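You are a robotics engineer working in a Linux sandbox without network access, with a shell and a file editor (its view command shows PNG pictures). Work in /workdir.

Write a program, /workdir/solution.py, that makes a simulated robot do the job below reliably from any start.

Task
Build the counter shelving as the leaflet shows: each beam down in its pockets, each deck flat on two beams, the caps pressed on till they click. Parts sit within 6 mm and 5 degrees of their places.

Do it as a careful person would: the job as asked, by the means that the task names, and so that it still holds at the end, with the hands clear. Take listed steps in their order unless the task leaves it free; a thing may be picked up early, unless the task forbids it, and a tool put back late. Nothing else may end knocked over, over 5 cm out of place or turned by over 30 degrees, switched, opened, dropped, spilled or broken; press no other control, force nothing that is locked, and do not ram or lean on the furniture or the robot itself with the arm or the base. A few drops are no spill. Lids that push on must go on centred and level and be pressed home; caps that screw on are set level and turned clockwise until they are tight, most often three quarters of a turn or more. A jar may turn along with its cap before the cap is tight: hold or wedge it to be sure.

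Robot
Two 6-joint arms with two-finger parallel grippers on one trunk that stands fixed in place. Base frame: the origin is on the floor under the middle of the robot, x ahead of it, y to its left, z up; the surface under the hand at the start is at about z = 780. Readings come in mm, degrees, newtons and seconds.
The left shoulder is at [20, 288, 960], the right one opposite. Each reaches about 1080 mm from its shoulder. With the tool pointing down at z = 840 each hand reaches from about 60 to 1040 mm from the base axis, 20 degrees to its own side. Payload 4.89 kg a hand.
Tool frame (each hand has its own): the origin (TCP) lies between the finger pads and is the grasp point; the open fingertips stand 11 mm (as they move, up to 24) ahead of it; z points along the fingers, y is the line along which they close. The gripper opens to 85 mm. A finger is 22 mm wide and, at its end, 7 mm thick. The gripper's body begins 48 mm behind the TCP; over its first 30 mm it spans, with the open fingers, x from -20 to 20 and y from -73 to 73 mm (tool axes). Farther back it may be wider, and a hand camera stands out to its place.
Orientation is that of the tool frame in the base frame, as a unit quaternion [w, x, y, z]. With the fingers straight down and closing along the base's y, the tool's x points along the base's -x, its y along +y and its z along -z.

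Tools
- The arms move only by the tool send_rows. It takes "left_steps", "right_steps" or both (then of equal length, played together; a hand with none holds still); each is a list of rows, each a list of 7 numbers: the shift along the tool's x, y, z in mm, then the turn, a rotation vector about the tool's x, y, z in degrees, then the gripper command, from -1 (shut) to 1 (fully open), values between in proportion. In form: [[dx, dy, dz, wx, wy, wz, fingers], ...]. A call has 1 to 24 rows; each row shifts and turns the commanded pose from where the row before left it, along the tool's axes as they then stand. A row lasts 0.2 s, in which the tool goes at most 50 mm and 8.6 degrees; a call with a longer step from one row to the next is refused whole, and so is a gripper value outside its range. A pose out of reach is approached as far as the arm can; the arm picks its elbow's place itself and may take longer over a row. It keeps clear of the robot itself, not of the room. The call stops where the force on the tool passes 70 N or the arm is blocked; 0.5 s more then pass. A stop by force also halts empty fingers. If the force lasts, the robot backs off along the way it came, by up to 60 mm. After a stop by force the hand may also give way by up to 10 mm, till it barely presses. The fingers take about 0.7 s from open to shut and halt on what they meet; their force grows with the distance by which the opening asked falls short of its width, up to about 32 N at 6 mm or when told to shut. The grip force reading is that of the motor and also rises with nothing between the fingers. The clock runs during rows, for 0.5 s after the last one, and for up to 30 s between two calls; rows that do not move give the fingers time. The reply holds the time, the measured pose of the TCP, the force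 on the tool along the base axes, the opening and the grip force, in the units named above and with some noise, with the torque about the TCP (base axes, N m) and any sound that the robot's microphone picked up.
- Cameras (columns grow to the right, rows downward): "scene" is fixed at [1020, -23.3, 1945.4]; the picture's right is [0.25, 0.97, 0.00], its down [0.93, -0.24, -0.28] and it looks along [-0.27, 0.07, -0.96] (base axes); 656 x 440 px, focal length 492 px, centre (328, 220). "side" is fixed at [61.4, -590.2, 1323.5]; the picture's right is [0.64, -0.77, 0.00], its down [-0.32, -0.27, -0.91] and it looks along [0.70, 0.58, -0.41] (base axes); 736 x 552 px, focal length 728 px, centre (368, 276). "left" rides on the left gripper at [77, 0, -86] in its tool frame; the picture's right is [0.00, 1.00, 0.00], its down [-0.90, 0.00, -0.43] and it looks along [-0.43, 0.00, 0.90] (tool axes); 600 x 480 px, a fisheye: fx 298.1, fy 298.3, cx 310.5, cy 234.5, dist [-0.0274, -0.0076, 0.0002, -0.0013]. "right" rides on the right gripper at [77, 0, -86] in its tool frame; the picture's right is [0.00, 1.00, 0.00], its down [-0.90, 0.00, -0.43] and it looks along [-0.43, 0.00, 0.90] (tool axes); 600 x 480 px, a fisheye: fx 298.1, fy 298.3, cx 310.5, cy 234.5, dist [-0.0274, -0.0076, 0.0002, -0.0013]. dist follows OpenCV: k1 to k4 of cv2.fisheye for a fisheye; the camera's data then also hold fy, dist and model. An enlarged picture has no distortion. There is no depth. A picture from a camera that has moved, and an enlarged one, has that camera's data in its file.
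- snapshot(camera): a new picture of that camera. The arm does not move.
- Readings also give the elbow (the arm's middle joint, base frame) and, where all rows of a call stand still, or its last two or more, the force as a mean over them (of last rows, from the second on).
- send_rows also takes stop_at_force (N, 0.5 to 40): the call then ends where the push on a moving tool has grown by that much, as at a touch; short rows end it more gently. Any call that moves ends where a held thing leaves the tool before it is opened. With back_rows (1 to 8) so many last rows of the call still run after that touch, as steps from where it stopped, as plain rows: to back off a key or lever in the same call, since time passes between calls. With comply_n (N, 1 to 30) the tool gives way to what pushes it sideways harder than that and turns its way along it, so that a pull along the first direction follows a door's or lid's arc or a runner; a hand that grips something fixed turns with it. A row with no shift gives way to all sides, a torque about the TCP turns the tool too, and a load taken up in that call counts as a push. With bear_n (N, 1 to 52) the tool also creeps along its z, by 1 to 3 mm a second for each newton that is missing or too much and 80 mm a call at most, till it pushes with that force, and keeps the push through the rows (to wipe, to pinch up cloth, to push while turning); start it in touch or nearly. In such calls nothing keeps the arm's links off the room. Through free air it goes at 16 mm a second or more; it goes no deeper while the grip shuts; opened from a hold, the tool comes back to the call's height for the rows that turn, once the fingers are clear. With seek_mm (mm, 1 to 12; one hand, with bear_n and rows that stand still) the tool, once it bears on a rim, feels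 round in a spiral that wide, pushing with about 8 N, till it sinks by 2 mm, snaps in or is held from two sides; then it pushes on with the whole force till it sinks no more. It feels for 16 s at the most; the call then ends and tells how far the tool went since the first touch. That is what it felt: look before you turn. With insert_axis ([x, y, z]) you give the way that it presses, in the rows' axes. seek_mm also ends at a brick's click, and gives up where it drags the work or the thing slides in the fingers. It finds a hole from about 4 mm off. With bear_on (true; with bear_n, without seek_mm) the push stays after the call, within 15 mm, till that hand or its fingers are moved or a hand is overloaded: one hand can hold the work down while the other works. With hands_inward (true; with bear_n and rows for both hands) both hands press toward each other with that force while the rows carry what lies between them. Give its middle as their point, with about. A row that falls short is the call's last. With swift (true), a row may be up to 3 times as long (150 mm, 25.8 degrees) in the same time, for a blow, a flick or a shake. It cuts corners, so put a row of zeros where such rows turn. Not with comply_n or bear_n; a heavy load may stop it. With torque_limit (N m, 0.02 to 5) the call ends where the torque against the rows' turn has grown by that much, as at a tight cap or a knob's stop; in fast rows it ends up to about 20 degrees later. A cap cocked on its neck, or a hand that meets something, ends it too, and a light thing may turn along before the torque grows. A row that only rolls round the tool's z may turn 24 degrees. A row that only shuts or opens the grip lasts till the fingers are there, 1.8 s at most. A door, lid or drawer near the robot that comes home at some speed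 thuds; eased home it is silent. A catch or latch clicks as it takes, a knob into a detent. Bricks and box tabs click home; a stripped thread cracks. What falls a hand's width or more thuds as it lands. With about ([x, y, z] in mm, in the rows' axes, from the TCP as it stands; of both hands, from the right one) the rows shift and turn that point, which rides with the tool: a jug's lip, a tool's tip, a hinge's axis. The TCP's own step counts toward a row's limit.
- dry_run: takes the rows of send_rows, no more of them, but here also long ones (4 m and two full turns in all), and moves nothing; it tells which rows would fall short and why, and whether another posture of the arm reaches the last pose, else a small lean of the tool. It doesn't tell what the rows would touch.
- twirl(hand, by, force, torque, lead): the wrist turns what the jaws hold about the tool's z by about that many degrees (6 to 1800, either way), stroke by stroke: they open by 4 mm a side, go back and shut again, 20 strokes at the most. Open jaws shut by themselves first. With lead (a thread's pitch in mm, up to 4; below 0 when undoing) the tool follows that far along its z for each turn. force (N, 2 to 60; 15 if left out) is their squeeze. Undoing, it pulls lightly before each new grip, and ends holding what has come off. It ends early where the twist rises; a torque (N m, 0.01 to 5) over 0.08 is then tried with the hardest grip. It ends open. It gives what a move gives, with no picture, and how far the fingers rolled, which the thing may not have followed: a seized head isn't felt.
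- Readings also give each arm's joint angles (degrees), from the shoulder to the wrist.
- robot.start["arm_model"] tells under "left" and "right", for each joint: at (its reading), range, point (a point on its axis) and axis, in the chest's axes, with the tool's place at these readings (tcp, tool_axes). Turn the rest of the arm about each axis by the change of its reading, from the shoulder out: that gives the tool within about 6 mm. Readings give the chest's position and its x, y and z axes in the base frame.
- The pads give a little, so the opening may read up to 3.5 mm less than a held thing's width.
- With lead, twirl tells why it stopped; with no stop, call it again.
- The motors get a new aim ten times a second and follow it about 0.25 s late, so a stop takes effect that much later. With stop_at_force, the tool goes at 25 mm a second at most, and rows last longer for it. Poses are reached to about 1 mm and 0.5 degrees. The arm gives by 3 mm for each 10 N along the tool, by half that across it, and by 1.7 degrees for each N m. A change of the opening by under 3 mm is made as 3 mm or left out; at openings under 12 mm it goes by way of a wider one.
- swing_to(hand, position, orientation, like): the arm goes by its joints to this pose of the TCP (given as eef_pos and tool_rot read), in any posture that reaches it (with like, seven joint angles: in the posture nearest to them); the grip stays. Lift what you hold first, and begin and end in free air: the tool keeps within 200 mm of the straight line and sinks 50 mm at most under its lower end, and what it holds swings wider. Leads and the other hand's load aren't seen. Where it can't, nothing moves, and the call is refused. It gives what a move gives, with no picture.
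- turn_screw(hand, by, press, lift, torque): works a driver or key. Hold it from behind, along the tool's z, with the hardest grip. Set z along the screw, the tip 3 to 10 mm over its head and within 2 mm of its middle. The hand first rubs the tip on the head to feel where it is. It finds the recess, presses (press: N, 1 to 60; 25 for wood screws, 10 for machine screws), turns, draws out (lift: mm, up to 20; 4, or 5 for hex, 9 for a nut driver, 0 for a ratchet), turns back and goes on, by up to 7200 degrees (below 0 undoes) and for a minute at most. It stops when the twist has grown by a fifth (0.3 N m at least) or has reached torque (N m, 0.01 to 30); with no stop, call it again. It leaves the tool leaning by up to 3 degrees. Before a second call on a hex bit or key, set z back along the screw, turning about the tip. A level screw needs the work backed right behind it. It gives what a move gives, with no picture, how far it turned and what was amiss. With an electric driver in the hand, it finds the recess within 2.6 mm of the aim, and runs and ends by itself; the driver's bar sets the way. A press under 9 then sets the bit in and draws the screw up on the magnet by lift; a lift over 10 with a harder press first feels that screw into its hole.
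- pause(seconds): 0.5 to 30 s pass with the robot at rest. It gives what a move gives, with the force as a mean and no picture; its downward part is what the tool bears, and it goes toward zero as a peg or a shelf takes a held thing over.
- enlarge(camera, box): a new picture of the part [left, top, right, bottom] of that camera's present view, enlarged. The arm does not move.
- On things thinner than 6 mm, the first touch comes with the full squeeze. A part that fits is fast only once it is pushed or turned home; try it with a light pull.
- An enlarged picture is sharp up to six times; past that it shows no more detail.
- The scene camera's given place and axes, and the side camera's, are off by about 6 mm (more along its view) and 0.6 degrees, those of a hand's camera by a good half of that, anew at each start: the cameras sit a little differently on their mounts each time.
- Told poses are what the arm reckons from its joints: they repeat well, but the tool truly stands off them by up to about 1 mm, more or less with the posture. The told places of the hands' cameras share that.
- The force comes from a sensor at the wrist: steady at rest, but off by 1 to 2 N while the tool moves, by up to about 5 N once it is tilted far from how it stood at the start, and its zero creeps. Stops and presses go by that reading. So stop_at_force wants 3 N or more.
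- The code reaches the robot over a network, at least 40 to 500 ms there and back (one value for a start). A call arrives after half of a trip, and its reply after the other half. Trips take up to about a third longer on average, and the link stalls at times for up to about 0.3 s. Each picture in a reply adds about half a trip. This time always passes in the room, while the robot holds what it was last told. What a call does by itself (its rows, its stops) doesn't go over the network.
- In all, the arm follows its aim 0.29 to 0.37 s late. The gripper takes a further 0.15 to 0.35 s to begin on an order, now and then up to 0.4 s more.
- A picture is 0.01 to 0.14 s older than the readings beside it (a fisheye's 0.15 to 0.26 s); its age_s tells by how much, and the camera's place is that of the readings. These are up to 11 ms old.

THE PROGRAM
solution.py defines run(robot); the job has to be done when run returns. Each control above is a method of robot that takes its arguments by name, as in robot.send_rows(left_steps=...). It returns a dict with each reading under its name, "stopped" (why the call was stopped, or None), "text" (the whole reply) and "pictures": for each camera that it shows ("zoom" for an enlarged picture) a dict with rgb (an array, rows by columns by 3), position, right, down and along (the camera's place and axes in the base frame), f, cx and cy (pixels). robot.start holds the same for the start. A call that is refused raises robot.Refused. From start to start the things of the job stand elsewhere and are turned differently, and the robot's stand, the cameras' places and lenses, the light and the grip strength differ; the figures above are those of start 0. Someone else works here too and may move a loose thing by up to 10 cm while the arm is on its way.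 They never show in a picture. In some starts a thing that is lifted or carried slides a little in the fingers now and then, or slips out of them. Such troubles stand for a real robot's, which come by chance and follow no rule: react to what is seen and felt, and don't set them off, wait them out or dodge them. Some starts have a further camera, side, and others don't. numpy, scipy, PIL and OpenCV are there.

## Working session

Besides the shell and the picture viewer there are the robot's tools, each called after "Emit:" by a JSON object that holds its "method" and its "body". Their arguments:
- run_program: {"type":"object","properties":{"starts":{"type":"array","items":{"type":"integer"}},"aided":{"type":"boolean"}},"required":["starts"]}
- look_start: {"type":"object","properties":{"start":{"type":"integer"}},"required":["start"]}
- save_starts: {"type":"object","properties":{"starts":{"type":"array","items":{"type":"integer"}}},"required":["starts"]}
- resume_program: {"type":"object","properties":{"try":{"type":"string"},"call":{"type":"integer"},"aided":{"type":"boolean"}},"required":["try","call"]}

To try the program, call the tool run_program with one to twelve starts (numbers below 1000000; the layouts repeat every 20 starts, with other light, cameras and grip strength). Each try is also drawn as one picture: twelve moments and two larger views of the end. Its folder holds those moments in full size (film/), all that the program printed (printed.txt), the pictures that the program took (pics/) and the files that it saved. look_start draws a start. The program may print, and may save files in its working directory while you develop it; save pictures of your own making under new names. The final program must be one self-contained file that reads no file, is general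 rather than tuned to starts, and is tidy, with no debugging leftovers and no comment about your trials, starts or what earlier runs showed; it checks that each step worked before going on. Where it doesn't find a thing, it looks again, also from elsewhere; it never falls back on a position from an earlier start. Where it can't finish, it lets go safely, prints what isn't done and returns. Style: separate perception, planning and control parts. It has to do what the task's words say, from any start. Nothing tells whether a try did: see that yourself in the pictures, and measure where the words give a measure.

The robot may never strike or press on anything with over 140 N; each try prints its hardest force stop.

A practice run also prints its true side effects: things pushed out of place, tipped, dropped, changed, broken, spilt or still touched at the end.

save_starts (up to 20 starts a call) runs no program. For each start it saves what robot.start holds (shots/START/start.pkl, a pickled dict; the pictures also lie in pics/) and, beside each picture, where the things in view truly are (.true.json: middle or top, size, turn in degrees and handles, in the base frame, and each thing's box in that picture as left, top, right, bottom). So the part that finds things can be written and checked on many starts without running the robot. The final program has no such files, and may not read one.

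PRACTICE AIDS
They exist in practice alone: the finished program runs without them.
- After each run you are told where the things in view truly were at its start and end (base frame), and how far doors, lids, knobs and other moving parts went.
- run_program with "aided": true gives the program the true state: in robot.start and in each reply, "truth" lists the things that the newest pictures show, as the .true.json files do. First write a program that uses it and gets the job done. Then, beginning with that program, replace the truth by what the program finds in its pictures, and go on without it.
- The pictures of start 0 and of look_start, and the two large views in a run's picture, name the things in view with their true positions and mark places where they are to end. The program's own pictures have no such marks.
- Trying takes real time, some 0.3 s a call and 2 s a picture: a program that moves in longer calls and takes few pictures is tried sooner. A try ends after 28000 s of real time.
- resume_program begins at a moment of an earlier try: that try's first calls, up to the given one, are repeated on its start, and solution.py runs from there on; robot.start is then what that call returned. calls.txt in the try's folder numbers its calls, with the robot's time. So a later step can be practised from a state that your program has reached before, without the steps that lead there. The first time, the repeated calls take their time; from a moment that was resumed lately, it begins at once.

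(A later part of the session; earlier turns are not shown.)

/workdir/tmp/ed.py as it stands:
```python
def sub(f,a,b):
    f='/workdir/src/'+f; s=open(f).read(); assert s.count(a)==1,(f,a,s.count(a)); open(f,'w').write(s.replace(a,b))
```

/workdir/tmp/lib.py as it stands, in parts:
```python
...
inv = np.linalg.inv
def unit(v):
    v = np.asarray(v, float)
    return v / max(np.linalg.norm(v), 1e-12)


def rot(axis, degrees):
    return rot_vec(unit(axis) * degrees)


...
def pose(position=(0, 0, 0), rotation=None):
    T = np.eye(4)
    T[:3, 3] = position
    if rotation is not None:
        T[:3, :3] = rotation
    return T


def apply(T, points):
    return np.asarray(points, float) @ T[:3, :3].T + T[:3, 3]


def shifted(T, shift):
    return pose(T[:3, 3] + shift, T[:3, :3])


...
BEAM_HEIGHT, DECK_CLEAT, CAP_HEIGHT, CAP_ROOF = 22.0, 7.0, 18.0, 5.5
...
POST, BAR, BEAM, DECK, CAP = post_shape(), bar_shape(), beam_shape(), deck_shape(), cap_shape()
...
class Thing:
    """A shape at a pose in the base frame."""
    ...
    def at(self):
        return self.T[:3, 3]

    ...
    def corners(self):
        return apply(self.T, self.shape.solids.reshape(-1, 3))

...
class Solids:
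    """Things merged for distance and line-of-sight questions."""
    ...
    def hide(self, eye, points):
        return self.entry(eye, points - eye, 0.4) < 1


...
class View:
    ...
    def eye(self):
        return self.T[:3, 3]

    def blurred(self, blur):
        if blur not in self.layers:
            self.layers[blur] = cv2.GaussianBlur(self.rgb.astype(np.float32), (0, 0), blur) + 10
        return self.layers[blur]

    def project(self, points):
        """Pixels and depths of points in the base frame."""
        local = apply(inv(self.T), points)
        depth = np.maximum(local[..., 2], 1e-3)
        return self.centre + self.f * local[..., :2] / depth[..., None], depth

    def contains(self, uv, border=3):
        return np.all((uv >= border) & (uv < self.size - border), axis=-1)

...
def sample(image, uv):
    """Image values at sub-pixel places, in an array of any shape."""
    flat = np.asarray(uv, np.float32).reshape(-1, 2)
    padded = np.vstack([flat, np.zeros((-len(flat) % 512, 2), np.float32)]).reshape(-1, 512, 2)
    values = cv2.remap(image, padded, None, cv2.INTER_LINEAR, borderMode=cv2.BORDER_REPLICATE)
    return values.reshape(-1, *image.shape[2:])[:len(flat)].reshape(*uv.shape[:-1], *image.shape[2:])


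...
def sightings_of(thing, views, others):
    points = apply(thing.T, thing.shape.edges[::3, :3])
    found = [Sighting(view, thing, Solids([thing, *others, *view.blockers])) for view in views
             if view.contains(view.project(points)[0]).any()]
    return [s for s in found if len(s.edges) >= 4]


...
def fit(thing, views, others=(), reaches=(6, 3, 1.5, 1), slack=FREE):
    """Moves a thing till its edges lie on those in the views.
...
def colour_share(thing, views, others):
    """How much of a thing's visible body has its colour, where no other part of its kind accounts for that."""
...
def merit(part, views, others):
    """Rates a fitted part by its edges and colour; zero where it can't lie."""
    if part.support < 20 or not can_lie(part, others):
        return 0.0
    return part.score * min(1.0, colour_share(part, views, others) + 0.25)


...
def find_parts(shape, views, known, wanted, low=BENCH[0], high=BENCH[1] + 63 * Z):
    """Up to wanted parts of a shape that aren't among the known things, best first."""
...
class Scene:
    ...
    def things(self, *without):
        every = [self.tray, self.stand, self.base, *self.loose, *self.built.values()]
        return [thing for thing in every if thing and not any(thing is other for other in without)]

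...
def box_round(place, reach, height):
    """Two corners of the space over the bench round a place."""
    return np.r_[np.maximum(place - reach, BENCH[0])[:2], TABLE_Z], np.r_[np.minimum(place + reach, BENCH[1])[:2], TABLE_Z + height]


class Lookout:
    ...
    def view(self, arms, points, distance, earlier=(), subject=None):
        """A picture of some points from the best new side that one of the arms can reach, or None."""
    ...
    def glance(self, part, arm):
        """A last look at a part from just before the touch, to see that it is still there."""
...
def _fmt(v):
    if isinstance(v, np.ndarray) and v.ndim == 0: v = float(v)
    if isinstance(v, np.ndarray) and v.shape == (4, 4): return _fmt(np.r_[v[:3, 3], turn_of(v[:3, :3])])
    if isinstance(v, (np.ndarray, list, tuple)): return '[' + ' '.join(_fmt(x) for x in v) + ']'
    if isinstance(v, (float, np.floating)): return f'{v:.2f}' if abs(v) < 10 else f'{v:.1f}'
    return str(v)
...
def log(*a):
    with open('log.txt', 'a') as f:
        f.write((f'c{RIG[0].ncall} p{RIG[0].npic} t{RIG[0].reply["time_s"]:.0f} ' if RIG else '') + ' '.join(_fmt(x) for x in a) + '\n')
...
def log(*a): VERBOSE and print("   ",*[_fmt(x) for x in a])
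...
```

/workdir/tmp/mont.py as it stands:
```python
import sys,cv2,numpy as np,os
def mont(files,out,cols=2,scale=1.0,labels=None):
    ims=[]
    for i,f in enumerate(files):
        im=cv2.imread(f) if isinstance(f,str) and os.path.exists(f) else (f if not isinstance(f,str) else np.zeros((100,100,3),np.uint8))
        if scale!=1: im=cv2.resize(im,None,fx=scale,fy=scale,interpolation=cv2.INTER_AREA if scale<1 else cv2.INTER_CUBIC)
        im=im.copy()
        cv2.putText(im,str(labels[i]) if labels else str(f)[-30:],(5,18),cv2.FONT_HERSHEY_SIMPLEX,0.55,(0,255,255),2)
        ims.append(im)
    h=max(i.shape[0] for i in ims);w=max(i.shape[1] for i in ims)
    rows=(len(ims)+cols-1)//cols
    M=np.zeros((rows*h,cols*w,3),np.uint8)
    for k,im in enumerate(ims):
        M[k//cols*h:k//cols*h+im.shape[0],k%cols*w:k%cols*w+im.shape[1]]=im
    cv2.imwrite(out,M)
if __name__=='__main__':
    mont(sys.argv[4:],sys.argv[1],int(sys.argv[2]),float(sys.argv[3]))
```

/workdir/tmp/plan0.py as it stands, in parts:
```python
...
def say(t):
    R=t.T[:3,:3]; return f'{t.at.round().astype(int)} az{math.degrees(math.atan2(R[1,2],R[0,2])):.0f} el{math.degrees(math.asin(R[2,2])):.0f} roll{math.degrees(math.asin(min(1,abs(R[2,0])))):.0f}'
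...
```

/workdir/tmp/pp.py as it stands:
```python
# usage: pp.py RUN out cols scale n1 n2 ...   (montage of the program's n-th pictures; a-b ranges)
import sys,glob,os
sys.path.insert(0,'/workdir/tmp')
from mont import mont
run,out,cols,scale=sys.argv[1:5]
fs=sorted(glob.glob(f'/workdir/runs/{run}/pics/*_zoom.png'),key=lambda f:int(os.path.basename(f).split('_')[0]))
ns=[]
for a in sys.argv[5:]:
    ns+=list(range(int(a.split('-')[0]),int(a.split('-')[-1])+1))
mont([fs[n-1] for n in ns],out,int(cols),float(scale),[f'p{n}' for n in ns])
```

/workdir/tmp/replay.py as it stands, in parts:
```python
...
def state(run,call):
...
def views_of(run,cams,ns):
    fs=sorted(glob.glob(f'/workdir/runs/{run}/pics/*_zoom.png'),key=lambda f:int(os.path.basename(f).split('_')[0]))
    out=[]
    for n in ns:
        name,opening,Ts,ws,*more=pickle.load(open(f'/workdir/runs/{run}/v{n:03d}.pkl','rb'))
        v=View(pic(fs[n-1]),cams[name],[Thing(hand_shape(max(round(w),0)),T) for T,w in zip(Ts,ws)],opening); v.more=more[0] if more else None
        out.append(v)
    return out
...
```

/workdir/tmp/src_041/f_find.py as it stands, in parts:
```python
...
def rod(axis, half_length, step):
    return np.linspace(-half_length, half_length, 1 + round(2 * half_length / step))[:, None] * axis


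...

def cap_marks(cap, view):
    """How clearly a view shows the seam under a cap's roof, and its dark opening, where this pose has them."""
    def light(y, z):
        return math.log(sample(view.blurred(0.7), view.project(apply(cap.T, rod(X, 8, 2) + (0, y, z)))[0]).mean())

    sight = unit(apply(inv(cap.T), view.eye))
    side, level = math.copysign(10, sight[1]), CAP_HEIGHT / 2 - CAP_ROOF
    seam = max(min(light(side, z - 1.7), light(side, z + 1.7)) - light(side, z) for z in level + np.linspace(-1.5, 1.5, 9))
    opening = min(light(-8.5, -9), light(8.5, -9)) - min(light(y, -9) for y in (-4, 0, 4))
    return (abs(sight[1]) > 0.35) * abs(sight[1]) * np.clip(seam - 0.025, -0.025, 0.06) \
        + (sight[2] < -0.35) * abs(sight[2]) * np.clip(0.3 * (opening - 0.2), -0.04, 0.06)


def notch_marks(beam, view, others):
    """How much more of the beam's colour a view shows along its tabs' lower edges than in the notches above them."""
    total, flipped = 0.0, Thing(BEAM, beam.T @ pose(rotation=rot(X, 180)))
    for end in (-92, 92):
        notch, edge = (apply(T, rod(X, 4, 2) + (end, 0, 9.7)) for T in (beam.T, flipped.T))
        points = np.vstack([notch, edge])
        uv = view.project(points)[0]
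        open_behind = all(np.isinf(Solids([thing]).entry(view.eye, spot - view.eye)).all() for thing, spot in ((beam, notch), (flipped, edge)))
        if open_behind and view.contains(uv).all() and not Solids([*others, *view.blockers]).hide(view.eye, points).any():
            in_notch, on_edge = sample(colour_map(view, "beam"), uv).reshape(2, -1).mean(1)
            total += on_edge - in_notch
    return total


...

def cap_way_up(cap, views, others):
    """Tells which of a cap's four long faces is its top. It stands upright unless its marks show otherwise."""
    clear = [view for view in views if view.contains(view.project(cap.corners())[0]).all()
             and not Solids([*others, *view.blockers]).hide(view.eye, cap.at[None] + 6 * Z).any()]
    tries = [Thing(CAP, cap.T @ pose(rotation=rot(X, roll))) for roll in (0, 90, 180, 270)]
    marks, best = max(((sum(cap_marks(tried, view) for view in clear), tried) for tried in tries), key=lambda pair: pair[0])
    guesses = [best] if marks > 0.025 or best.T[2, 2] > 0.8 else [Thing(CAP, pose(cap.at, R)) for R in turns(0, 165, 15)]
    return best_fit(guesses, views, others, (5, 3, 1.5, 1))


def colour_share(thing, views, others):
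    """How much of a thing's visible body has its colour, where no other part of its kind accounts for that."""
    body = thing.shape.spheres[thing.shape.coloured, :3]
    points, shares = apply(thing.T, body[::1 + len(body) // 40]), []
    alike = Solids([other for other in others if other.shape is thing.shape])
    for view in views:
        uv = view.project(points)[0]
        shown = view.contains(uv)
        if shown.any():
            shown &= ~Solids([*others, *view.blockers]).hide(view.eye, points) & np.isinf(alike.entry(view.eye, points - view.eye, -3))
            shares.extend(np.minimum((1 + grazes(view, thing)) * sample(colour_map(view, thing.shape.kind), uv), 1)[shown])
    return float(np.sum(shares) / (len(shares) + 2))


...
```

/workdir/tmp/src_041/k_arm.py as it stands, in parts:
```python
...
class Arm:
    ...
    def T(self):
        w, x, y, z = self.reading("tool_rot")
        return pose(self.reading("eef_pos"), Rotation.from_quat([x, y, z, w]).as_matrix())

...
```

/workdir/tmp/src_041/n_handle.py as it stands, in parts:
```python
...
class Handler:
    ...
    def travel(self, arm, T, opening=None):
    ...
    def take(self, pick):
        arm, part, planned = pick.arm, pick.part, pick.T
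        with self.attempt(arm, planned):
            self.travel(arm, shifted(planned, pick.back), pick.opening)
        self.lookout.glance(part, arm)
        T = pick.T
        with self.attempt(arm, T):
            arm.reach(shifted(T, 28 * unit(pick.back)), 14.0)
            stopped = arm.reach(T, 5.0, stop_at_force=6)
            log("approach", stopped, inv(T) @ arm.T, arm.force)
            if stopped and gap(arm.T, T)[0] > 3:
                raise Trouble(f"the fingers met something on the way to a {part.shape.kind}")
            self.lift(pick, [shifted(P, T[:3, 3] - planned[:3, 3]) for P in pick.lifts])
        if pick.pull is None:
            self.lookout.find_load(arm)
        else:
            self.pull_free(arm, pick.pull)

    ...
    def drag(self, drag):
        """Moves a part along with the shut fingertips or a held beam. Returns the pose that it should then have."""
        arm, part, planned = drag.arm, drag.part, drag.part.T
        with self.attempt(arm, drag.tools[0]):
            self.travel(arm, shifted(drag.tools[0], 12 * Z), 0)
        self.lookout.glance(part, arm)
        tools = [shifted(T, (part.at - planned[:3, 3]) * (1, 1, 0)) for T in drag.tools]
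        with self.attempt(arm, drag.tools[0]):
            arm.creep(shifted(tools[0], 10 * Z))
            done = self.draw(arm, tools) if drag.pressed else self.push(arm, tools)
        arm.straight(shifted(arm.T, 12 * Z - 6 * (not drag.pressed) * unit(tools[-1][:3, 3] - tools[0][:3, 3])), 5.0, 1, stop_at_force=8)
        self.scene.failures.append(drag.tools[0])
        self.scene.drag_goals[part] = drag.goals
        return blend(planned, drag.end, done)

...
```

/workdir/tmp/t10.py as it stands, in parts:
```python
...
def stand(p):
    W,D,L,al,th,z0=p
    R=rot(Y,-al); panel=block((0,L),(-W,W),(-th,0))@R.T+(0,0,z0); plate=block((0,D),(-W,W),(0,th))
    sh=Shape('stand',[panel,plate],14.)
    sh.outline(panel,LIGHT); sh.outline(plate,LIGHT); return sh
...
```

```bash
cd /workdir/tmp; cat > e.py <<'E'
from ed import sub
s=open('/workdir/src/f_find.py').read()
a=s.index('def cap_marks'); b=s.index('def notch_marks')
s=s[:a]+'''def cap_marks(cap, view):
    """How clearly a view shows the seam under a cap's roof, and its dark opening, where this pose has them."""
    def light(along, middle):
        return math.log(sample(view.blurred(0.7), view.project(apply(cap.T, rod(along, 7, 1.75) + middle))[0]).mean())

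    sight = unit(apply(inv(cap.T), view.eye))
    opening = min(light(X, (0, y, -9)) for y in (-8.5, 8.5)) - min(light(X, (0, y, -9)) for y in (-4, 0, 4))
    marks = (sight[2] < -0.35) * -sight[2] * np.clip(0.3 * (opening - 0.2), -0.04, 0.06)
    for out, along, half in ((X, Y, 13), (Y, X, 10)):
        middles = math.copysign(half, sight @ out) * out + (CAP_HEIGHT / 2 - CAP_ROOF) * Z + rod(Z, 1.5, 0.375)
        seam = max(min(light(along, middle - 1.7 * Z), light(along, middle + 1.7 * Z)) - light(along, middle) for middle in middles)
        marks += (abs(sight @ out) > 0.3) * abs(sight @ out) * np.clip(seam - 0.025, -0.025, 0.06)
    return marks


'''+s[b:]
a=s.index('def cap_way_up'); b=s.index('def colour_share')
s=s[:a]+'''def cap_way_up(cap, views, others):
    """Tells which of a cap's six faces is its top, and which way its long side lies."""
    clear = [view for view in views if view.contains(view.project(cap.corners())[0]).all()
             and not Solids([*others, *view.blockers]).hide(view.eye, cap.at[None] + 6 * Z).any()]
    tops = [rot(X, roll) for roll in (0, 90, 180, 270)] + [rot(Y, pitch) for pitch in (90, 270)]
    tries = [fit(Thing(CAP, cap.T @ pose(rotation=top @ rot(Z, turn))), views, others, (5, 3, 1.5, 1)) for top in tops for turn in (0, 90)]
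    return max(tries, key=lambda tried: tried.score + 0.04 * (tried.T[2, 2] > 0.8)
               + 8 * sum(cap_marks(tried, view) for view in clear) / max(len(clear), 2))


'''+s[b:]
open('/workdir/src/f_find.py','w').write(s)
sub('n_handle.py','''            self.travel(arm, shifted(planned, pick.back), pick.opening)
        self.lookout.glance(part, arm)
''','''            self.travel(arm, shifted(planned, pick.back), pick.opening)
            self.lookout.glance(part, arm)
''')
sub('n_handle.py','''            self.travel(arm, shifted(drag.tools[0], 12 * Z), 0)
        self.lookout.glance(part, arm)
''','''            self.travel(arm, shifted(drag.tools[0], 12 * Z), 0)
            self.lookout.glance(part, arm)
''')
E
python3 e.py; cat ../src/k_arm.py; cat ../src/i_views.py; cat lib.sh
```

```text
# ---------------------------------------------------------------- control: arms and cameras

class Trouble(Exception):
    """A step didn't go as planned."""


class Lost(Trouble):
    """A part has left the fingers of a hand."""

    def __init__(self, arm):
        super().__init__(f"a part has slipped out of the {arm.side} hand")
        self.place = arm.T[:3, 3]


class Arm:
    """Turns tool poses into rows, and keeps track of the commanded pose and of what the hand holds."""

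    def __init__(self, rig, side):
        self.rig, self.side = rig, side
        self.kinematics = Kinematics(side, rig.robot.start)
        self.aim, self.opening, self.load = self.T, min(self.width, MAX_OPENING), None
        self.grip, self.trail = 0.0, []
        self.shoulder = self.kinematics.base * self.kinematics.flip
        resting = pose((400, 450 if side == "left" else -450, TABLE_Z + 370), np.diag([-1.0, 1.0, -1.0]))
        self.resting = next(q for q in self.kinematics.inverse(resting) if q[4] > 0)

    def reading(self, name):
        return np.array(self.rig.reply[f"{self.side}_{name}"], float)

    @property
    def T(self):
        w, x, y, z = self.reading("tool_rot")
        return pose(self.reading("eef_pos"), Rotation.from_quat([x, y, z, w]).as_matrix())

    @property
    def q(self):
        return self.reading("joint angles")[[0, 1, 3, 4, 5, 6]]

    @property
    def force(self):
        return self.reading("ft_force")

    @property
    def width(self):
        return float(self.reading("grip_width"))

    @property
    def other(self):
        return self.rig.arms["left" if self.side == "right" else "right"]

    def held(self):
        return Thing(self.load.shape, self.T @ self.load.T)

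    def hand(self, T=None):
        return Thing(hand_shape(max(round(self.width), 0)), self.T if T is None else T)

    def sees(self, point):
        """Whether the hand itself leaves its camera a clear line to a point."""
        return not Solids([self.hand()]).hide((self.T @ CAMERA_MOUNT)[:3, 3], point[None])[0]

    def spheres(self, q):
        T, joints = self.kinematics.chain(q)
        load = [moved(T, self.load.spheres()[::3])] if self.load else []
        return np.vstack([*link_spheres(joints), moved(T, hand_spheres(round(MAX_OPENING))[::4]), *load])

    def parked(self):
        return self.spheres(self.resting)

    @property
    def parked_other(self):
        """The other arm once it has made way. It stays over the bench while it holds something."""
        return self.other.spheres(self.other.q) if self.other.load else self.other.parked

    def space(self, solids):
        return Space(self.kinematics, solids, self.other.spheres(self.other.q), self.width, self.load)

    def back_off(self, solids):
        """Feels its way out of a tight place."""
        door = self.space(solids).exit(self.T)
        if gap(door, self.T)[0] > 1:
            self.reach(door, 5.0, stop_at_force=8)

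    def go(self, q, solids):
        """Goes round the solids to a posture, the last stretch by feel if it is tight. Tells whether there was a way."""
        self.back_off(solids)
        space, goal = self.space(solids), self.kinematics.forward(q)
        door = space.exit(goal)
        points = space.path(self.q, q if door is goal else space.posture(door))
        if points:
            self.follow(points)
            if door is not goal:
                self.creep(goal)
        return bool(points)

    def park(self, solids):
        if not self.load and sweep(self.q, self.resting) > 30 and not self.go(self.resting, solids):
            raise Trouble(f"the {self.side} arm has no way back")

    def send(self, poses, **options):
        """Goes through the poses, a row each. Returns why it was stopped, or None."""
        fingers = 2 * self.opening / MAX_OPENING - 1
        for first in range(0, len(poses), 24):
            chunk = [self.aim, *poses[first:first + 24]]
            steps = [inv(a) @ b for a, b in zip(chunk, chunk[1:])]
            rows = [[*np.round(s[:3, 3], 3).tolist(), *np.round(turn_of(s[:3, :3]), 4).tolist(), fingers] for s in steps]
            stopped = self.rig.call("send_rows", **{self.side + "_steps": rows}, **options)["stopped"]
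            self.aim = self.T if stopped else chunk[-1]
            if "thud" in str(self.rig.reply.get("heard")):
                self.rig.stirred.append(chunk[len(chunk) // 2][:3, 3])
            if self.load and self.width < 0.5 * self.grip:
                self.load = None
                raise Lost(self)
            if stopped:
                return stopped
        distance, angle = gap(self.T, self.aim)
        if distance > 3 + 0.7 * np.linalg.norm(self.force) or angle > 2 + 3 * np.linalg.norm(self.reading("wrist_torque")) \
                or not self.kinematics.inverse(self.aim):
            # Where the arm falls short of a pose, later rows count from where it got.
            self.aim = self.T
        return None

    def follow(self, points, speed=45.0, settle=2):
        """Moves through postures, easing in and out. speed is in mm per row."""
        fine = [self.kinematics.forward(a + (b - a) * t) for a, b in zip(points, points[1:])
                for t in np.linspace(0, 1, 2 + int(sweep(a, b) / 3))[1:]]
        steps = [gap(a, b) for a, b in zip([self.aim] + fine, fine)]
        rows = np.cumsum([max(d / speed, a / min(7.0, speed / 3)) for d, a in steps])
        marks = np.r_[0.5, np.linspace(0.5, rows[-1] - 0.4, 1 + math.ceil(max(rows[-1] - 0.9, 0)))[1:]]
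        poses = [fine[min(i, len(fine) - 1)] for i in np.searchsorted(rows, marks)] + [fine[-1]] * (1 + settle)
        self.trail = []
        stopped = self.send(poses)
        if stopped:
            self.rest()
            raise Trouble(f"the {self.side} arm was stopped: {stopped}")
        if gap(self.T, self.aim)[0] > 3:
            self.aim = self.T

    def straight(self, T, speed=20.0, settle=0, **options):
        """Moves the tool along a line. Returns why it was stopped, or None."""
        distance, angle = gap(self.aim, T)
        self.trail.append(self.aim)
        count = max(1, math.ceil(max(distance / speed, angle / min(7.0, speed / 2))))
        return self.send([blend(self.aim, T, (i + 1) / count) for i in range(count)] + [T] * settle, **options)

    def reach(self, T, speed=20.0, settle=2, **options):
        """As straight, but makes up for the offset between the commanded and the measured pose."""
        return self.straight(pose(T[:3, 3] + self.aim[:3, 3] - self.T[:3, 3], T[:3, :3] @ self.T[:3, :3].T @ self.aim[:3, :3]),
                             speed, settle, **options)

    def creep(self, T, force=6.0, speed=5.0):
        """Reaches a pose by feel, where nothing should be in the way."""
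        if self.reach(T, speed, stop_at_force=force):
            self.rest()
            raise Trouble(f"the {self.side} hand met something")

    def retrace(self, mark=0):
        """Goes back along its straight moves, to where it stood when it had made so many of them."""
        for T in self.trail[mark:][::-1]:
            if gap(self.aim, T)[0] > 3:
                self.straight(T, 5.0, stop_at_force=12)
        del self.trail[mark:]

    def rest(self, rows=3):
        self.send([self.aim] * rows)

    def set_opening(self, opening):
        self.opening = float(np.clip(opening, 0, MAX_OPENING))
        self.send([self.aim])


class Rig:
    """The robot's arms and cameras and its latest readings.

    It notes the places where parts may have been stirred unseen, and whether the fixtures may have been shaken."""

    def __init__(self, robot):
        self.robot, self.reply, self.sounds, self.stirred, self.shaken = robot, robot.start, [], [], False
        self.arms = {side: Arm(self, side) for side in ("right", "left")}
        self.cameras = {name: Camera(p) for name, p in robot.start["pictures"].items()}

    def call(self, control, **arguments):
        try:
            self.reply = getattr(self.robot, control)(**arguments)
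        except self.robot.Refused as refusal:
            raise Trouble(f"{control} was refused: {refusal}") from refusal
        if self.reply.get("heard"):
            self.sounds.append(str(self.reply["heard"]))
        return self.reply

    @property
    def time(self):
        return self.reply["time_s"]

    def loads(self):
        return [arm.held() for arm in self.arms.values() if arm.load]

    def picture(self, name, crop):
        zoom = self.robot.enlarge(camera=name, box=crop)["pictures"]["zoom"]
        return View(zoom, self.cameras[name], [arm.hand() for arm in self.arms.values()] + self.loads(), self.arms[name].width)

    def picture_of(self, arm, points):
        """An enlarged picture of those points that a hand's camera has in view, or None."""
        camera = self.cameras[arm.side]
        crop = camera.crop(apply(inv(arm.T @ CAMERA_MOUNT @ camera.correction), points))
        return crop and self.picture(arm.side, crop)


# ---------------------------------------------------------------- planning: viewpoints

# For the left hand, mirrored for the right: the eye, the place on the bench that it looks at, and its roll.
OVERVIEW = [((640, -40, 1180), (790, 240), 45), ((660, 110, 1170), (790, 100), 0), ((690, 420, 1170), (820, 380), -5),
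            ((760, 660, 1140), (830, 350), -60), ((870, 540, 1150), (990, 210), -65), ((780, 280, 1200), (970, 260), 0),
            ((760, 440, 1190), (900, 650), 50), ((680, 630, 1170), (830, 670), 0)]
OVERVIEW_CROP, BENCH_MIDDLE = [130, 5, 490, 355], 75.0
WATCHED = {POST: [(s * 11, t * 8, z) for s in (-1, 1) for t in (-1, 1) for z in (-128, -60, 0)],
           BEAM: [(x, 0, z) for x in both(40, 75, 92) for z in (-11, 11)],
           DECK: [(x, y, 4) for x in both(0, 80) for y in both(44)], CAP: padded((0, 0, -4), 12)}
VIEW_DISTANCE = {"post": 230.0, "beam": 200.0, "deck": 210.0, "cap": 170.0}


def camera_aim(eye, target, right):
    """The tool pose that puts the hand's camera at eye, with the target clear of the fingers and the picture's right as given."""
    z = unit(np.subtract(target, eye))
    y = unit(np.cross(z, right))
    return pose(eye, np.column_stack([np.cross(y, z), y, z]) @ rot(X, -13)) @ inv(CAMERA_MOUNT)


def overview_postures(space, side):
    s = 1 if side == "left" else -1
    for (x, y, z), (target_x, target_y), roll in OVERVIEW:
        T = camera_aim((x, BENCH_MIDDLE + s * y, z), (target_x, BENCH_MIDDLE + s * target_y, TABLE_Z + 10), rot(Z, s * roll) @ Y)
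        postures = (space.posture(shifted(T, back * unit((-1, 0.3 * s, 0)))) for back in (0, 30, 60, 100))
        yield from itertools.islice((q for q in postures if q is not None and q[2] > 20 and space.room(q) > 8), 1)


def new_side(eyes, subject):
    """Rates ways of looking: from above, and apart from the earlier ones. A long subject is to be seen round its length."""
    length = subject.T[:3, :3] @ LENGTHS.get(subject.shape, 0 * Z) if subject else 0 * Z
    across = np.eye(3) - 0.8 * np.outer(length, length)
    return lambda way, target: 0.3 * max(angle_between(way, Z) - 30, 0) + sum(
        1.2 * max(32 - angle_between(across @ way, across @ (eye - target)), 0) + 10 * max(7 - angle_between(way, eye - target), 0)
        for eye in eyes)


def along_level(axis):
    """Rates ways of looking: along a level axis from either end, and from a little above."""
    return lambda way, target: 0.4 * min(angle_between(way, sign * axis + 0.45 * Z) for sign in (1, -1))


def viewpoints(space, start, points, hiders, distance, rating):
    """Yields the postures from which the hand's camera sees most of the points, best first, with their costs."""
    target, options = points.mean(0), []
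    for height, far in itertools.product((82, 65, 48, 32, 20, 12, 7), (0, 70, 150)):
        for way in (rot(Z, bearing) @ rot(Y, -height) @ X for bearing in range(0, 360, 30 if height > 25 else 10)):
            eye = target + (distance + far) * way
            seen = 1 - hiders.hide(eye, points).mean()
            if seen > 0.1:
                options.append((100 * (1 - seen) + 0.12 * far + rating(way, target), tuple(eye), ()))
    heapq.heapify(options)
    while options:
        cost, eye, q = heapq.heappop(options)
        if q and space.room(np.array(q)) > 14:
            yield cost, np.array(q)
        for roll in () if q else range(0, 360, 30):
            q = space.posture(camera_aim(eye, target, rot(unit(target - eye), roll) @ np.cross(target - eye, Z)))
            if q is not None:
                heapq.heappush(options, (cost + 0.02 * sweep(start, q) + comfort_cost(q, space.kinematics), eye, tuple(q)))


def hidden_places(scene, views):
    """Spots on the bench, in the lee of the stand or the shelving, that fewer than two of the views show."""
    middle = scene.tray.at[1]
    spots = sheet((scene.tray.at[0] + BENCH_EDGE, FARTHEST - 40), (middle - 700, middle + 700), 35) + (TABLE_Z + 16) * Z
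    hiders = Solids(list(filter(None, [scene.stand, *scene.shelving()])))
    spots = spots[hiders.gaps(np.column_stack([spots, np.zeros(len(spots))])) > 6]
    shown = sum((view.contains(view.project(spots)[0]) & ~hiders.hide(view.eye, spots) for view in views), np.zeros(len(spots)))
    return spots[shown < 2]
#!/bin/bash
# builds tmp/lib.py (all sources) for offline tests without touching solution.py
cd /workdir; cat src/*.py tmp/dev.py > tmp/lib.$$.tmp; echo 'def log(*a): VERBOSE and print("   ",*[_fmt(x) for x in a])
VERBOSE=[]' >> tmp/lib.$$.tmp; mv tmp/lib.$$.tmp tmp/lib.py
```

```bash
cd /workdir; grep -v -e '  post' -e shelving -e align -e 'load ' -e descend runs/041_start139/log.txt | cut -c1-200 | sed -n '1,200p' | awk 'NR<12 || NR>45' | head -90; cat tmp/w17.py
```

```text
c36 p16 t65 found post 3
c36 p16 t65 found beam 6
c36 p16 t65 found deck 3
c36 p16 t65 found cap 4
c36 p16 t65 peek [1021.3 60.8 796.0] 24
c45 p19 t120 found post [[[973.6 24.1 786.7] 0.41]]
c45 p19 t120 found beam []
c45 p19 t120 CHECKPOINT built 0 real 166 cpu 41 MB 659
c52 p21 t149 inspect post [859.6 -263.7 913.3] [0.56 0.55 -0.03] [[0.23 0.37] [0.25 0.45] [24.1 32.8]]
c52 p21 t149 MOVE Pick post [859.5 -263.9 913.3 -0.08 -0.16 96.2] right 3.66 [-16.6 0.00 16.4 0.00 132.0 0.00]
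c56 p22 t161 glance 0.82 88.3 [-0.34 0.42 -0.20] 0.10
c181 p72 t429 gone post [937.7 17.2 787.2] 0.12
c181 p72 t429 found post []
c181 p72 t429 found beam []
c181 p72 t429 found post []
c181 p72 t429 found beam []
c181 p72 t429 peek [1021.3 60.8 796.0] 24
c189 p75 t474 found post [[[975.3 23.4 786.7] 0.41]]
c189 p75 t474 found beam []
c189 p75 t474 CHECKPOINT built 3 real 569 cpu 109 MB 659
c189 p75 t474 stirred [937.7 17.2]
c199 p78 t510 found post []
c199 p78 t510 found beam []
c205 p80 t536 inspect post [975.3 23.4 786.7] [0.37 0.37 0.34] [[1.39 1.82] [4.72 1.80] [6.92 1.82]]
c205 p80 t536   wider 0.54 [941.6 16.7 787.2]
c205 p80 t536 CHECKPOINT built 3 real 632 cpu 129 MB 659
c205 p80 t536 HOOK PICK None
c240 p96 t612 found post []
c240 p96 t612 found beam []
c240 p96 t612 found post []
c240 p96 t612 found beam []
c240 p96 t612 peek [1021.3 60.8 796.0] 24
c248 p99 t659 found post [[[973.6 24.0 786.9] 0.46]]
c248 p99 t659 found beam []
c248 p99 t659 CHECKPOINT built 3 real 770 cpu 163 MB 659
c253 p101 t683 inspect post [973.6 24.0 786.9] [0.26 0.36 0.36] [[0.74 2.53] [4.44 2.45] [8.60 178.4]]
c253 p101 t683   wider 0.53 [938.0 18.2 787.2]
c253 p101 t683 CHECKPOINT built 3 real 806 cpu 178 MB 659
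c253 p101 t683 HOOK PICK None
c287 p117 t756 found post []
c287 p117 t756 found beam []
c287 p117 t756 found post []
c287 p117 t756 found beam []
c287 p117 t756 peek [1021.3 60.8 796.0] 24
c296 p120 t808 found post [[[975.2 22.0 786.7] 0.42]]
c296 p120 t808 found beam []
c296 p120 t808 CHECKPOINT built 3 real 956 cpu 212 MB 659
c302 p122 t834 inspect post [975.2 22.0 786.7] [0.36 0.36 0.34] [[1.74 1.82] [2.79 2.19] [5.77 1.83]]
c302 p122 t834   wider 0.53 [938.9 16.9 787.1]
c302 p122 t834 CHECKPOINT built 3 real 999 cpu 227 MB 659
c302 p122 t834 HOOK PICK None
c337 p138 t909 found post []
c337 p138 t909 found beam []
c337 p138 t909 found post []
c337 p138 t909 found beam []
c337 p138 t909 peek [1021.3 60.8 796.0] 24
c345 p141 t955 found post [[[973.4 26.3 786.2] 0.41]]
c345 p141 t955 found beam []
c345 p141 t955 CHECKPOINT built 3 real 1143 cpu 259 MB 659
from replay import *
import lib
run,call,at,az={'7':('030_start107',184,(1010,46,787),63),'19':('030_start119',138,(976,20,787),96)}[sys.argv[1]]
sc,cams=state(run,call); p=Thing(POST,pose(at,rot(Z,az)@LYING_POST)); sc.loose=[t for t in sc.loose if t.shape is not POST]+[p]
for k in range(7):
    t0=time.time(); m=next_move(sc,ARMS,[p]); how='plain'
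    if not m:
        d=DragPlanner(sc,p,ARMS).drag(True); m=d and d[1]; how='fine'
    if not m: print('none'); break
    if isinstance(m,Pick): print('pick',m.cost,time.time()-t0); break
    T=m.tools[0]; tip=apply(T,FINGERTIP_CORNERS); tip=tip[tip[:,2].argmin()]
    print(how,m.arm.side,'pressed',m.pressed,'tip in part',apply(inv(p.T),tip).round(),'z',T[:3,2].round(2),'way',(m.tools[-1][:3,3]-T[:3,3]).round(),'room',DragPlanner(sc,p,ARMS).hand_room(T,0),'q',m.arm.kinematics.posture(T).round(),'->',say(Thing(POST,m.end)),round(time.time()-t0),flush=True)
    p.T=m.end; sc.drag_goals[p]=m.goals
```

```bash
cd /workdir; python3 tmp/pp.py 041_start139 tmp/m.png 3 0.8 73-75 78-80; grep -n "post" runs/041_start139/printed.txt | head; ls runs/041_start139 | grep -v -e '^v' -e state
```

```text
1:Not done: front right post, rear beam of level 1, front beam of level 1, deck of level 1, rear beam of level 2, front beam of level 2, deck of level 2, rear beam of level 3, front beam of level 3, deck of level 3, rear left cap, rear right cap, front left cap, front right cap
calls.txt
film
film.png
log.txt
pics
printed.txt
solution.py
```

View /workdir/tmp/m.png

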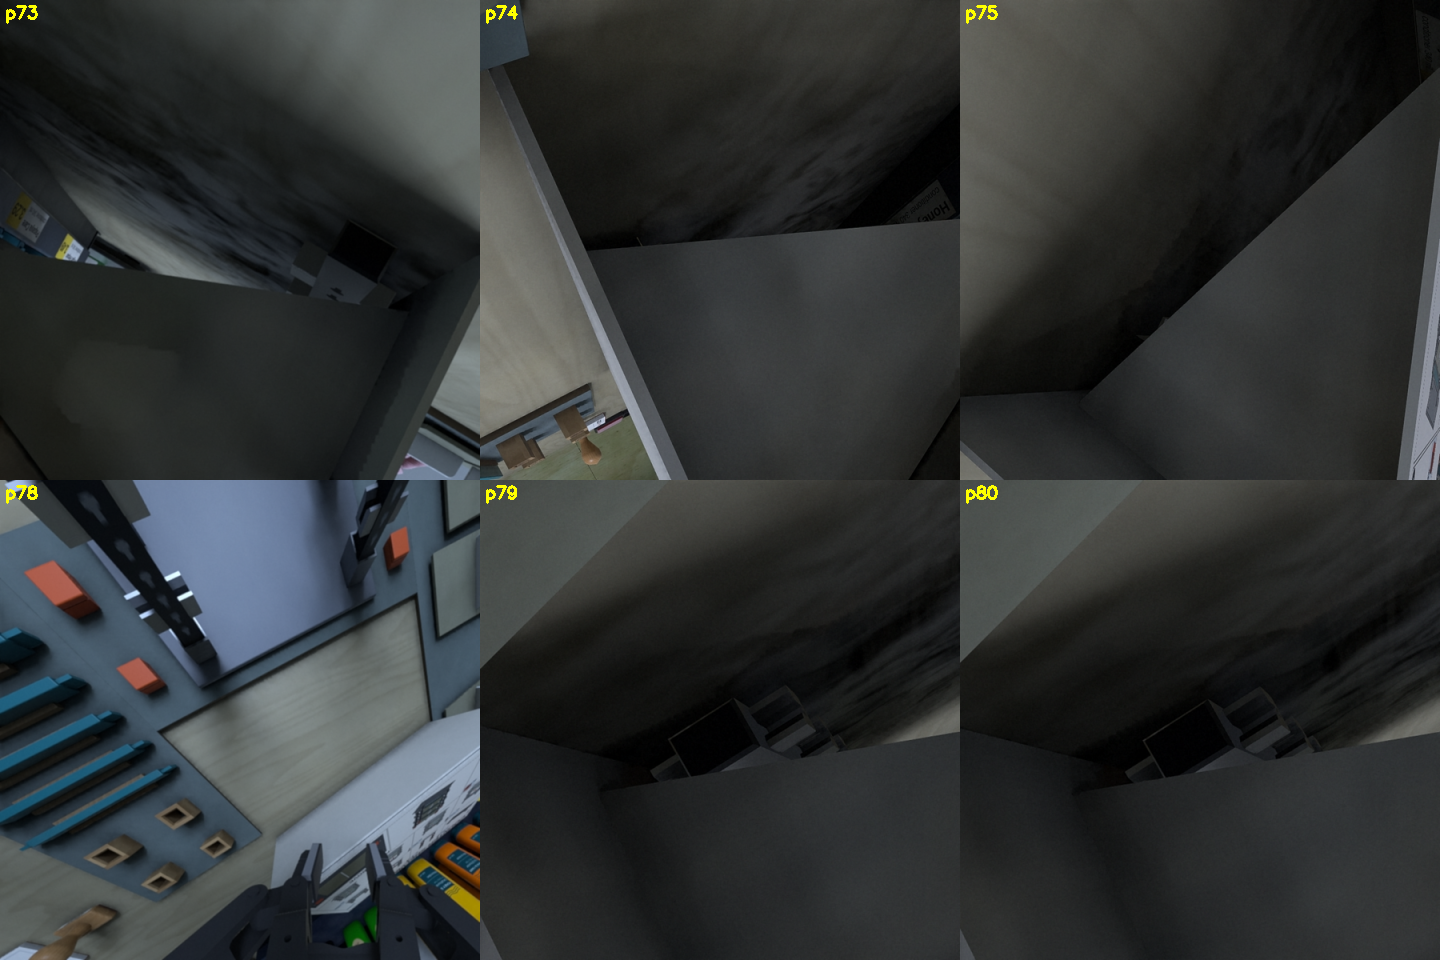

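```bash
cd /workdir/tmp; cat > t19.py <<'E'
from replay import *
import lib
run='041_start139'
sc,cams=state(run,189); vs=views_of(run,cams,[73,79,80]); 
part=[t for t in sc.loose if t.shape is POST][0]; others=sc.things(part)
print('stand',lib._fmt(sc.stand.T),[v.eye.round() for v in vs])
wide=find_parts(POST,vs[1:],others,1,*box_round(part.at,200,63))[0]
for t in (part,wide):
    for g in (vs[:1],vs[1:2],vs[1:],vs[:2]):
        f=fit(t,g,others,(3,1.5,1),np.full(6,2.)); print(say(t),len(g),round(f.score,2),round(f.support),round(merit(f,g,others),2),round(colour_share(f,g,others),2),say(f))
ims=[]
for v in vs[:2]:
    im=(255*(v.rgb/255.)**0.45).astype(np.uint8); im=cv2.resize(im,None,fx=1.3,fy=1.3)
    for t,c in ((part,(0,255,0)),(wide,(255,0,0))):
        for s in sightings_of(t,[v],others):
            for uv in v.project(apply(t.T,s.edges[:,:3]))[0]: cv2.circle(im,tuple((uv*1.3).round().astype(int)),1,c,-1)
    ims.append(im)
cv2.imwrite('m.png',np.hstack(ims)[:,:,::-1])
E
export OMP_NUM_THREADS=1; time python3 t19.py
```

```text
stand [930.3 52.2 974.2 -3.64 85.3 3.91] [array([1018., -340.,  846.]), array([973., 396., 833.]), array([974., 396., 833.])]
[975  23 787] az96 el-0 roll0 1 0.68 35 0.5 0.48 [975  23 786] az96 el-1 roll0
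[975  23 787] az96 el-0 roll0 1 0.64 46 0.35 0.29 [975  23 786] az96 el1 roll0
[975  23 787] az96 el-0 roll0 2 0.66 92 0.37 0.3 [976  23 785] az96 el2 roll0
[975  23 787] az96 el-0 roll0 2 0.55 61 0.4 0.47 [976  23 787] az96 el0 roll1
[942  17 787] az-100 el-0 roll0 1 0.14 7 0.0 0.0 [942  17 787] az-100 el0 roll0
[942  17 787] az-100 el-0 roll0 1 0.69 19 0.0 0.56 [942  17 787] az-100 el-0 roll0
[942  17 787] az-100 el-0 roll0 2 0.72 38 0.63 0.63 [942  17 787] az-100 el-0 roll0
[942  17 787] az-100 el-0 roll0 2 0.36 25 0.27 0.5 [942  17 787] az-100 el-0 roll0
real	0m7.166s
user	0m7.041s
sys	0m0.118s
```

View /workdir/tmp/m.png

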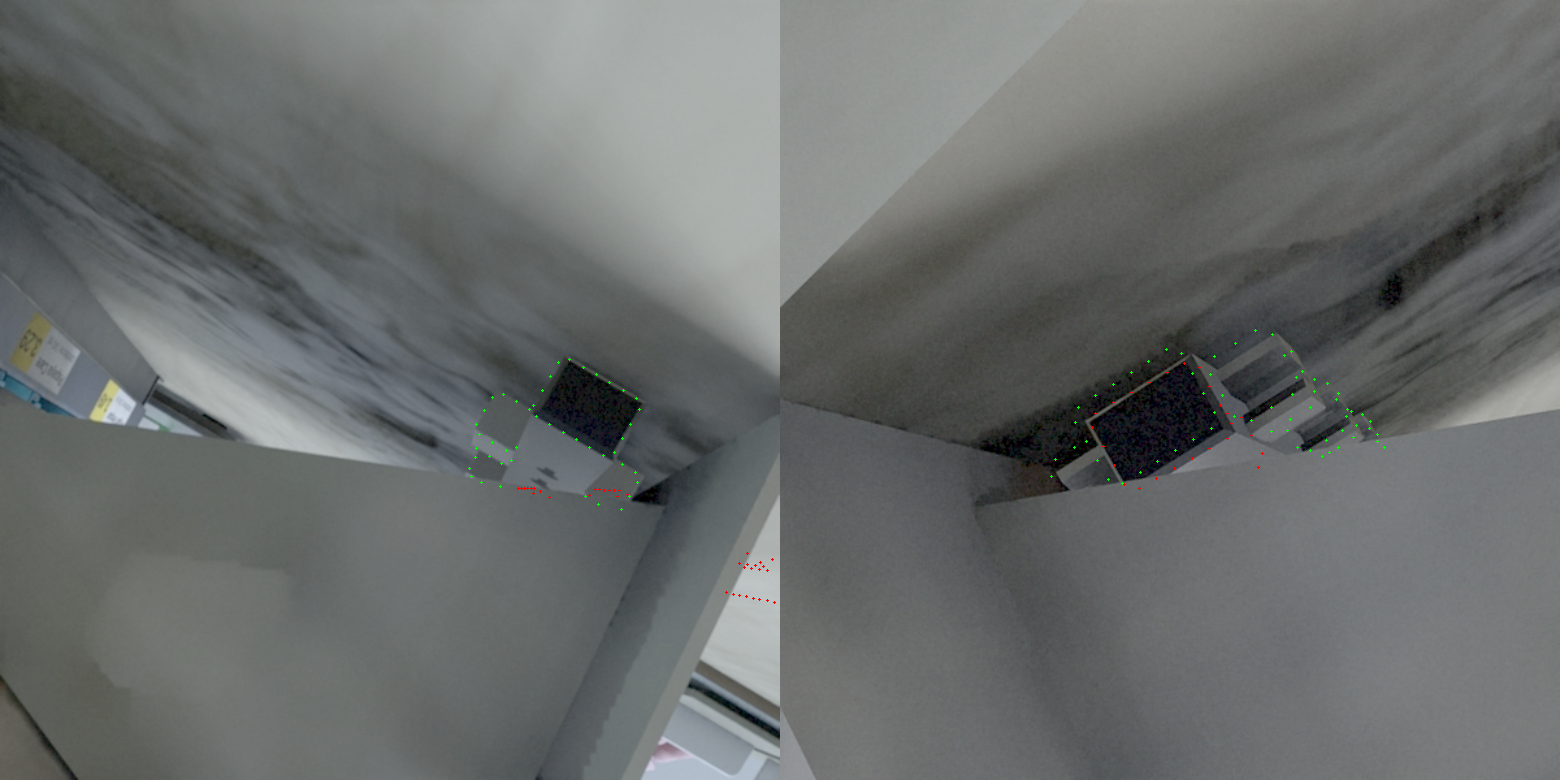

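```bash
cd /workdir/tmp; cat w15.py w16.py; grep -l peek ../runs/0[34]*/log.txt; grep -h -A1 peek ../runs/03[01]*/log.txt ../runs/041*/log.txt | cut -c1-100 | head -70
```

```text
from replay import *
import lib
lib.log=lambda *a: print(*[say(Thing(POST,x)) if isinstance(x,np.ndarray) and x.shape==(4,4) else np.round(x,2) if isinstance(x,float) else x for x in a])
rows=[]
for run,call,ns,at,az in(('031_start107',47,[17,18,19],(1010,46,787),63),('031_start119',45,[17,18,19],(976,20,787),96)):
  sc,cams=state(run,call); vs=views_of(run,cams,ns); al=views_of(run,cams,range(1,17))+vs; oth=sc.things()
  for flip in(0,180):
    T=pose(at,rot(Z,az+flip)@LYING_POST)
    f=fit(Thing(POST,T),vs,oth); print(flip,say(f),f.score,f.support,colour_share(f,vs,oth),merit(f,vs,oth),merit(f,al,oth))
    if not flip: good=f
  print('ends',apply(good.T,np.array([-125*Z,125*Z])).round())
  for v in vs: print([e.round() for e in itertools.islice(dark_ends(v,oth),5)])
  t0=time.time(); find_low_post(vs,oth); print(time.time()-t0)
  ms=[]
  for v in vs:
    m=(255*(v.rgb[...,::-1]/160.).clip(0,1)**.6).astype(np.uint8).copy()
    for s in sightings_of(good,[v],oth):
        s.match(good.T,1)
        for u,w,o in zip(v.project(apply(good.T,s.edges[:,:3]))[0],s.weight,s.offset): cv2.circle(m,tuple(int(a) for a in u),1,(0,255,0) if w>.5 and abs(o)<.7 else (0,0,255),-1)
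    ms.append(m)
  rows.append(np.hstack(ms))
cv2.imwrite('m1.png',cv2.resize(np.vstack(rows),None,fx=.9,fy=.9))
from replay import *
import lib
rows=[]
for run,call,ns,at,az in(('031_start107',47,[17,18,19],(1010,46,787),63),('031_start119',45,[17,18,19],(976,20,787),96)):
  sc,cams=state(run,call); vs=views_of(run,cams,ns); al=views_of(run,cams,range(1,17))+vs; oth=sc.things()
  lo,hi=box_round(np.array([1022,80,796.]),280,63); t0=time.time()
  for f in find_parts(POST,al,oth,2,lo,hi): print(say(f),f.merit,time.time()-t0)
  st=fit(sc.stand,al,[t for t in oth if t is not sc.stand],(5,3,2,1)); print(sc.stand.T.round(3),(inv(sc.stand.T)@st.T).round(3),st.score)
  ms=[]
  for v in vs:
    m=(255*(v.rgb[...,::-1]/160.).clip(0,1)**.6).astype(np.uint8).copy()
    for T,col in((sc.stand.T,(0,0,255)),(st.T,(0,255,0))):
      for so in STAND.solids:
        for i,j in itertools.combinations(range(8),2):
            if bin(i^j).count('1')==1:
                u,d=v.project(apply(T,np.linspace(so[i],so[j],40)))
                for x in u[d>30]:
                    if v.contains(x): cv2.circle(m,tuple(int(a) for a in x),1,col,-1)
    ms.append(m)
  rows.append(np.hstack(ms))
cv2.imwrite('m1.png',cv2.resize(np.vstack(rows),None,fx=.9,fy=.9))
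../runs/030_start107/log.txt
../runs/030_start109/log.txt
../runs/030_start119/log.txt
../runs/031_start107/log.txt
../runs/031_start119/log.txt
../runs/041_start120/log.txt
../runs/041_start127/log.txt
../runs/041_start139/log.txt
c311 p124 t721 peek [1019.6 90.6 796.0] 26
c320 p127 t756 found post []
c320 p127 t756 peek [1019.6 203.7 796.0] 3
c330 p130 t789 found post []
--
c470 p193 t1121 peek [1019.6 90.6 796.0] 26
c479 p196 t1156 found post [[[1136.5 298.0 845.1] 0.59]]
--
c526 p217 t1255 peek [1019.6 90.6 796.0] 26
c535 p220 t1290 found post []
c535 p220 t1290 peek [1019.6 203.7 796.0] 3
c546 p223 t1324 found post []
--
c581 p239 t1395 peek [1019.6 90.6 796.0] 26
c590 p242 t1429 found post []
c590 p242 t1429 peek [1019.6 203.7 796.0] 3
c601 p245 t1463 found post []
--
c682 p282 t1645 peek [1019.6 90.6 796.0] 26
c691 p285 t1679 found post []
c691 p285 t1679 peek [1019.6 203.7 796.0] 3
c701 p288 t1712 found post []
--
c36 p16 t62 peek [835.8 51.4 796.0] 31
c48 p19 t120 found post [[[712.0 -172.4 828.9] 0.74]]
--
c36 p16 t59 peek [1023.0 60.0 796.0] 23
c43 p19 t99 found post []
--
c43 p19 t99 peek [961.6 166.0 796.0] 3
c44 p19 t99 TROUBLE send_rows was refused: row 21 steps farther than a row can; nothing moved
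--
c173 p71 t352 peek [1023.0 60.0 796.0] 23
c180 p74 t377 found post []
c180 p74 t377 peek [961.6 166.0 796.0] 3
c182 p74 t387 TROUBLE send_rows was refused: row 2 steps farther than a row can; nothing moved
--
c217 p90 t449 peek [1023.0 60.0 796.0] 23
c224 p93 t473 found post []
c224 p93 t473 peek [961.6 166.0 796.0] 3
c226 p93 t484 TROUBLE send_rows was refused: row 2 steps farther than a row can; nothing moved
--
c261 p109 t546 peek [1023.0 60.0 796.0] 23
c268 p112 t569 found post []
c268 p112 t569 peek [961.6 166.0 796.0] 3
c270 p112 t579 TROUBLE send_rows was refused: row 2 steps farther than a row can; nothing moved
--
c305 p128 t641 peek [1023.0 60.0 796.0] 23
c312 p131 t664 found post []
c312 p131 t664 peek [961.6 166.0 796.0] 3
c314 p131 t674 TROUBLE send_rows was refused: row 2 steps farther than a row can; nothing moved
--
c36 p16 t63 peek [1022.2 89.9 796.0] 25
c47 p19 t129 found post []
--
c36 p16 t61 peek [1023.5 59.5 796.0] 23
c45 p19 t114 found post []
--
c36 p16 t62 peek [847.2 97.7 796.0] 35
c48 p19 t130 found post []
--
c48 p19 t130 peek [803.5 211.4 796.0] 4
c55 p22 t154 found post []
--
c36 p16 t59 peek [1020.2 94.3 796.0] 27
c46 p19 t122 found post [[[1010.0 37.5 786.7] 0.67]]
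--
c247 p87 t595 peek [1020.2 94.3 796.0] 27
c257 p90 t642 found post [[[1010.2 41.1 786.1] 0.67]]
--
```

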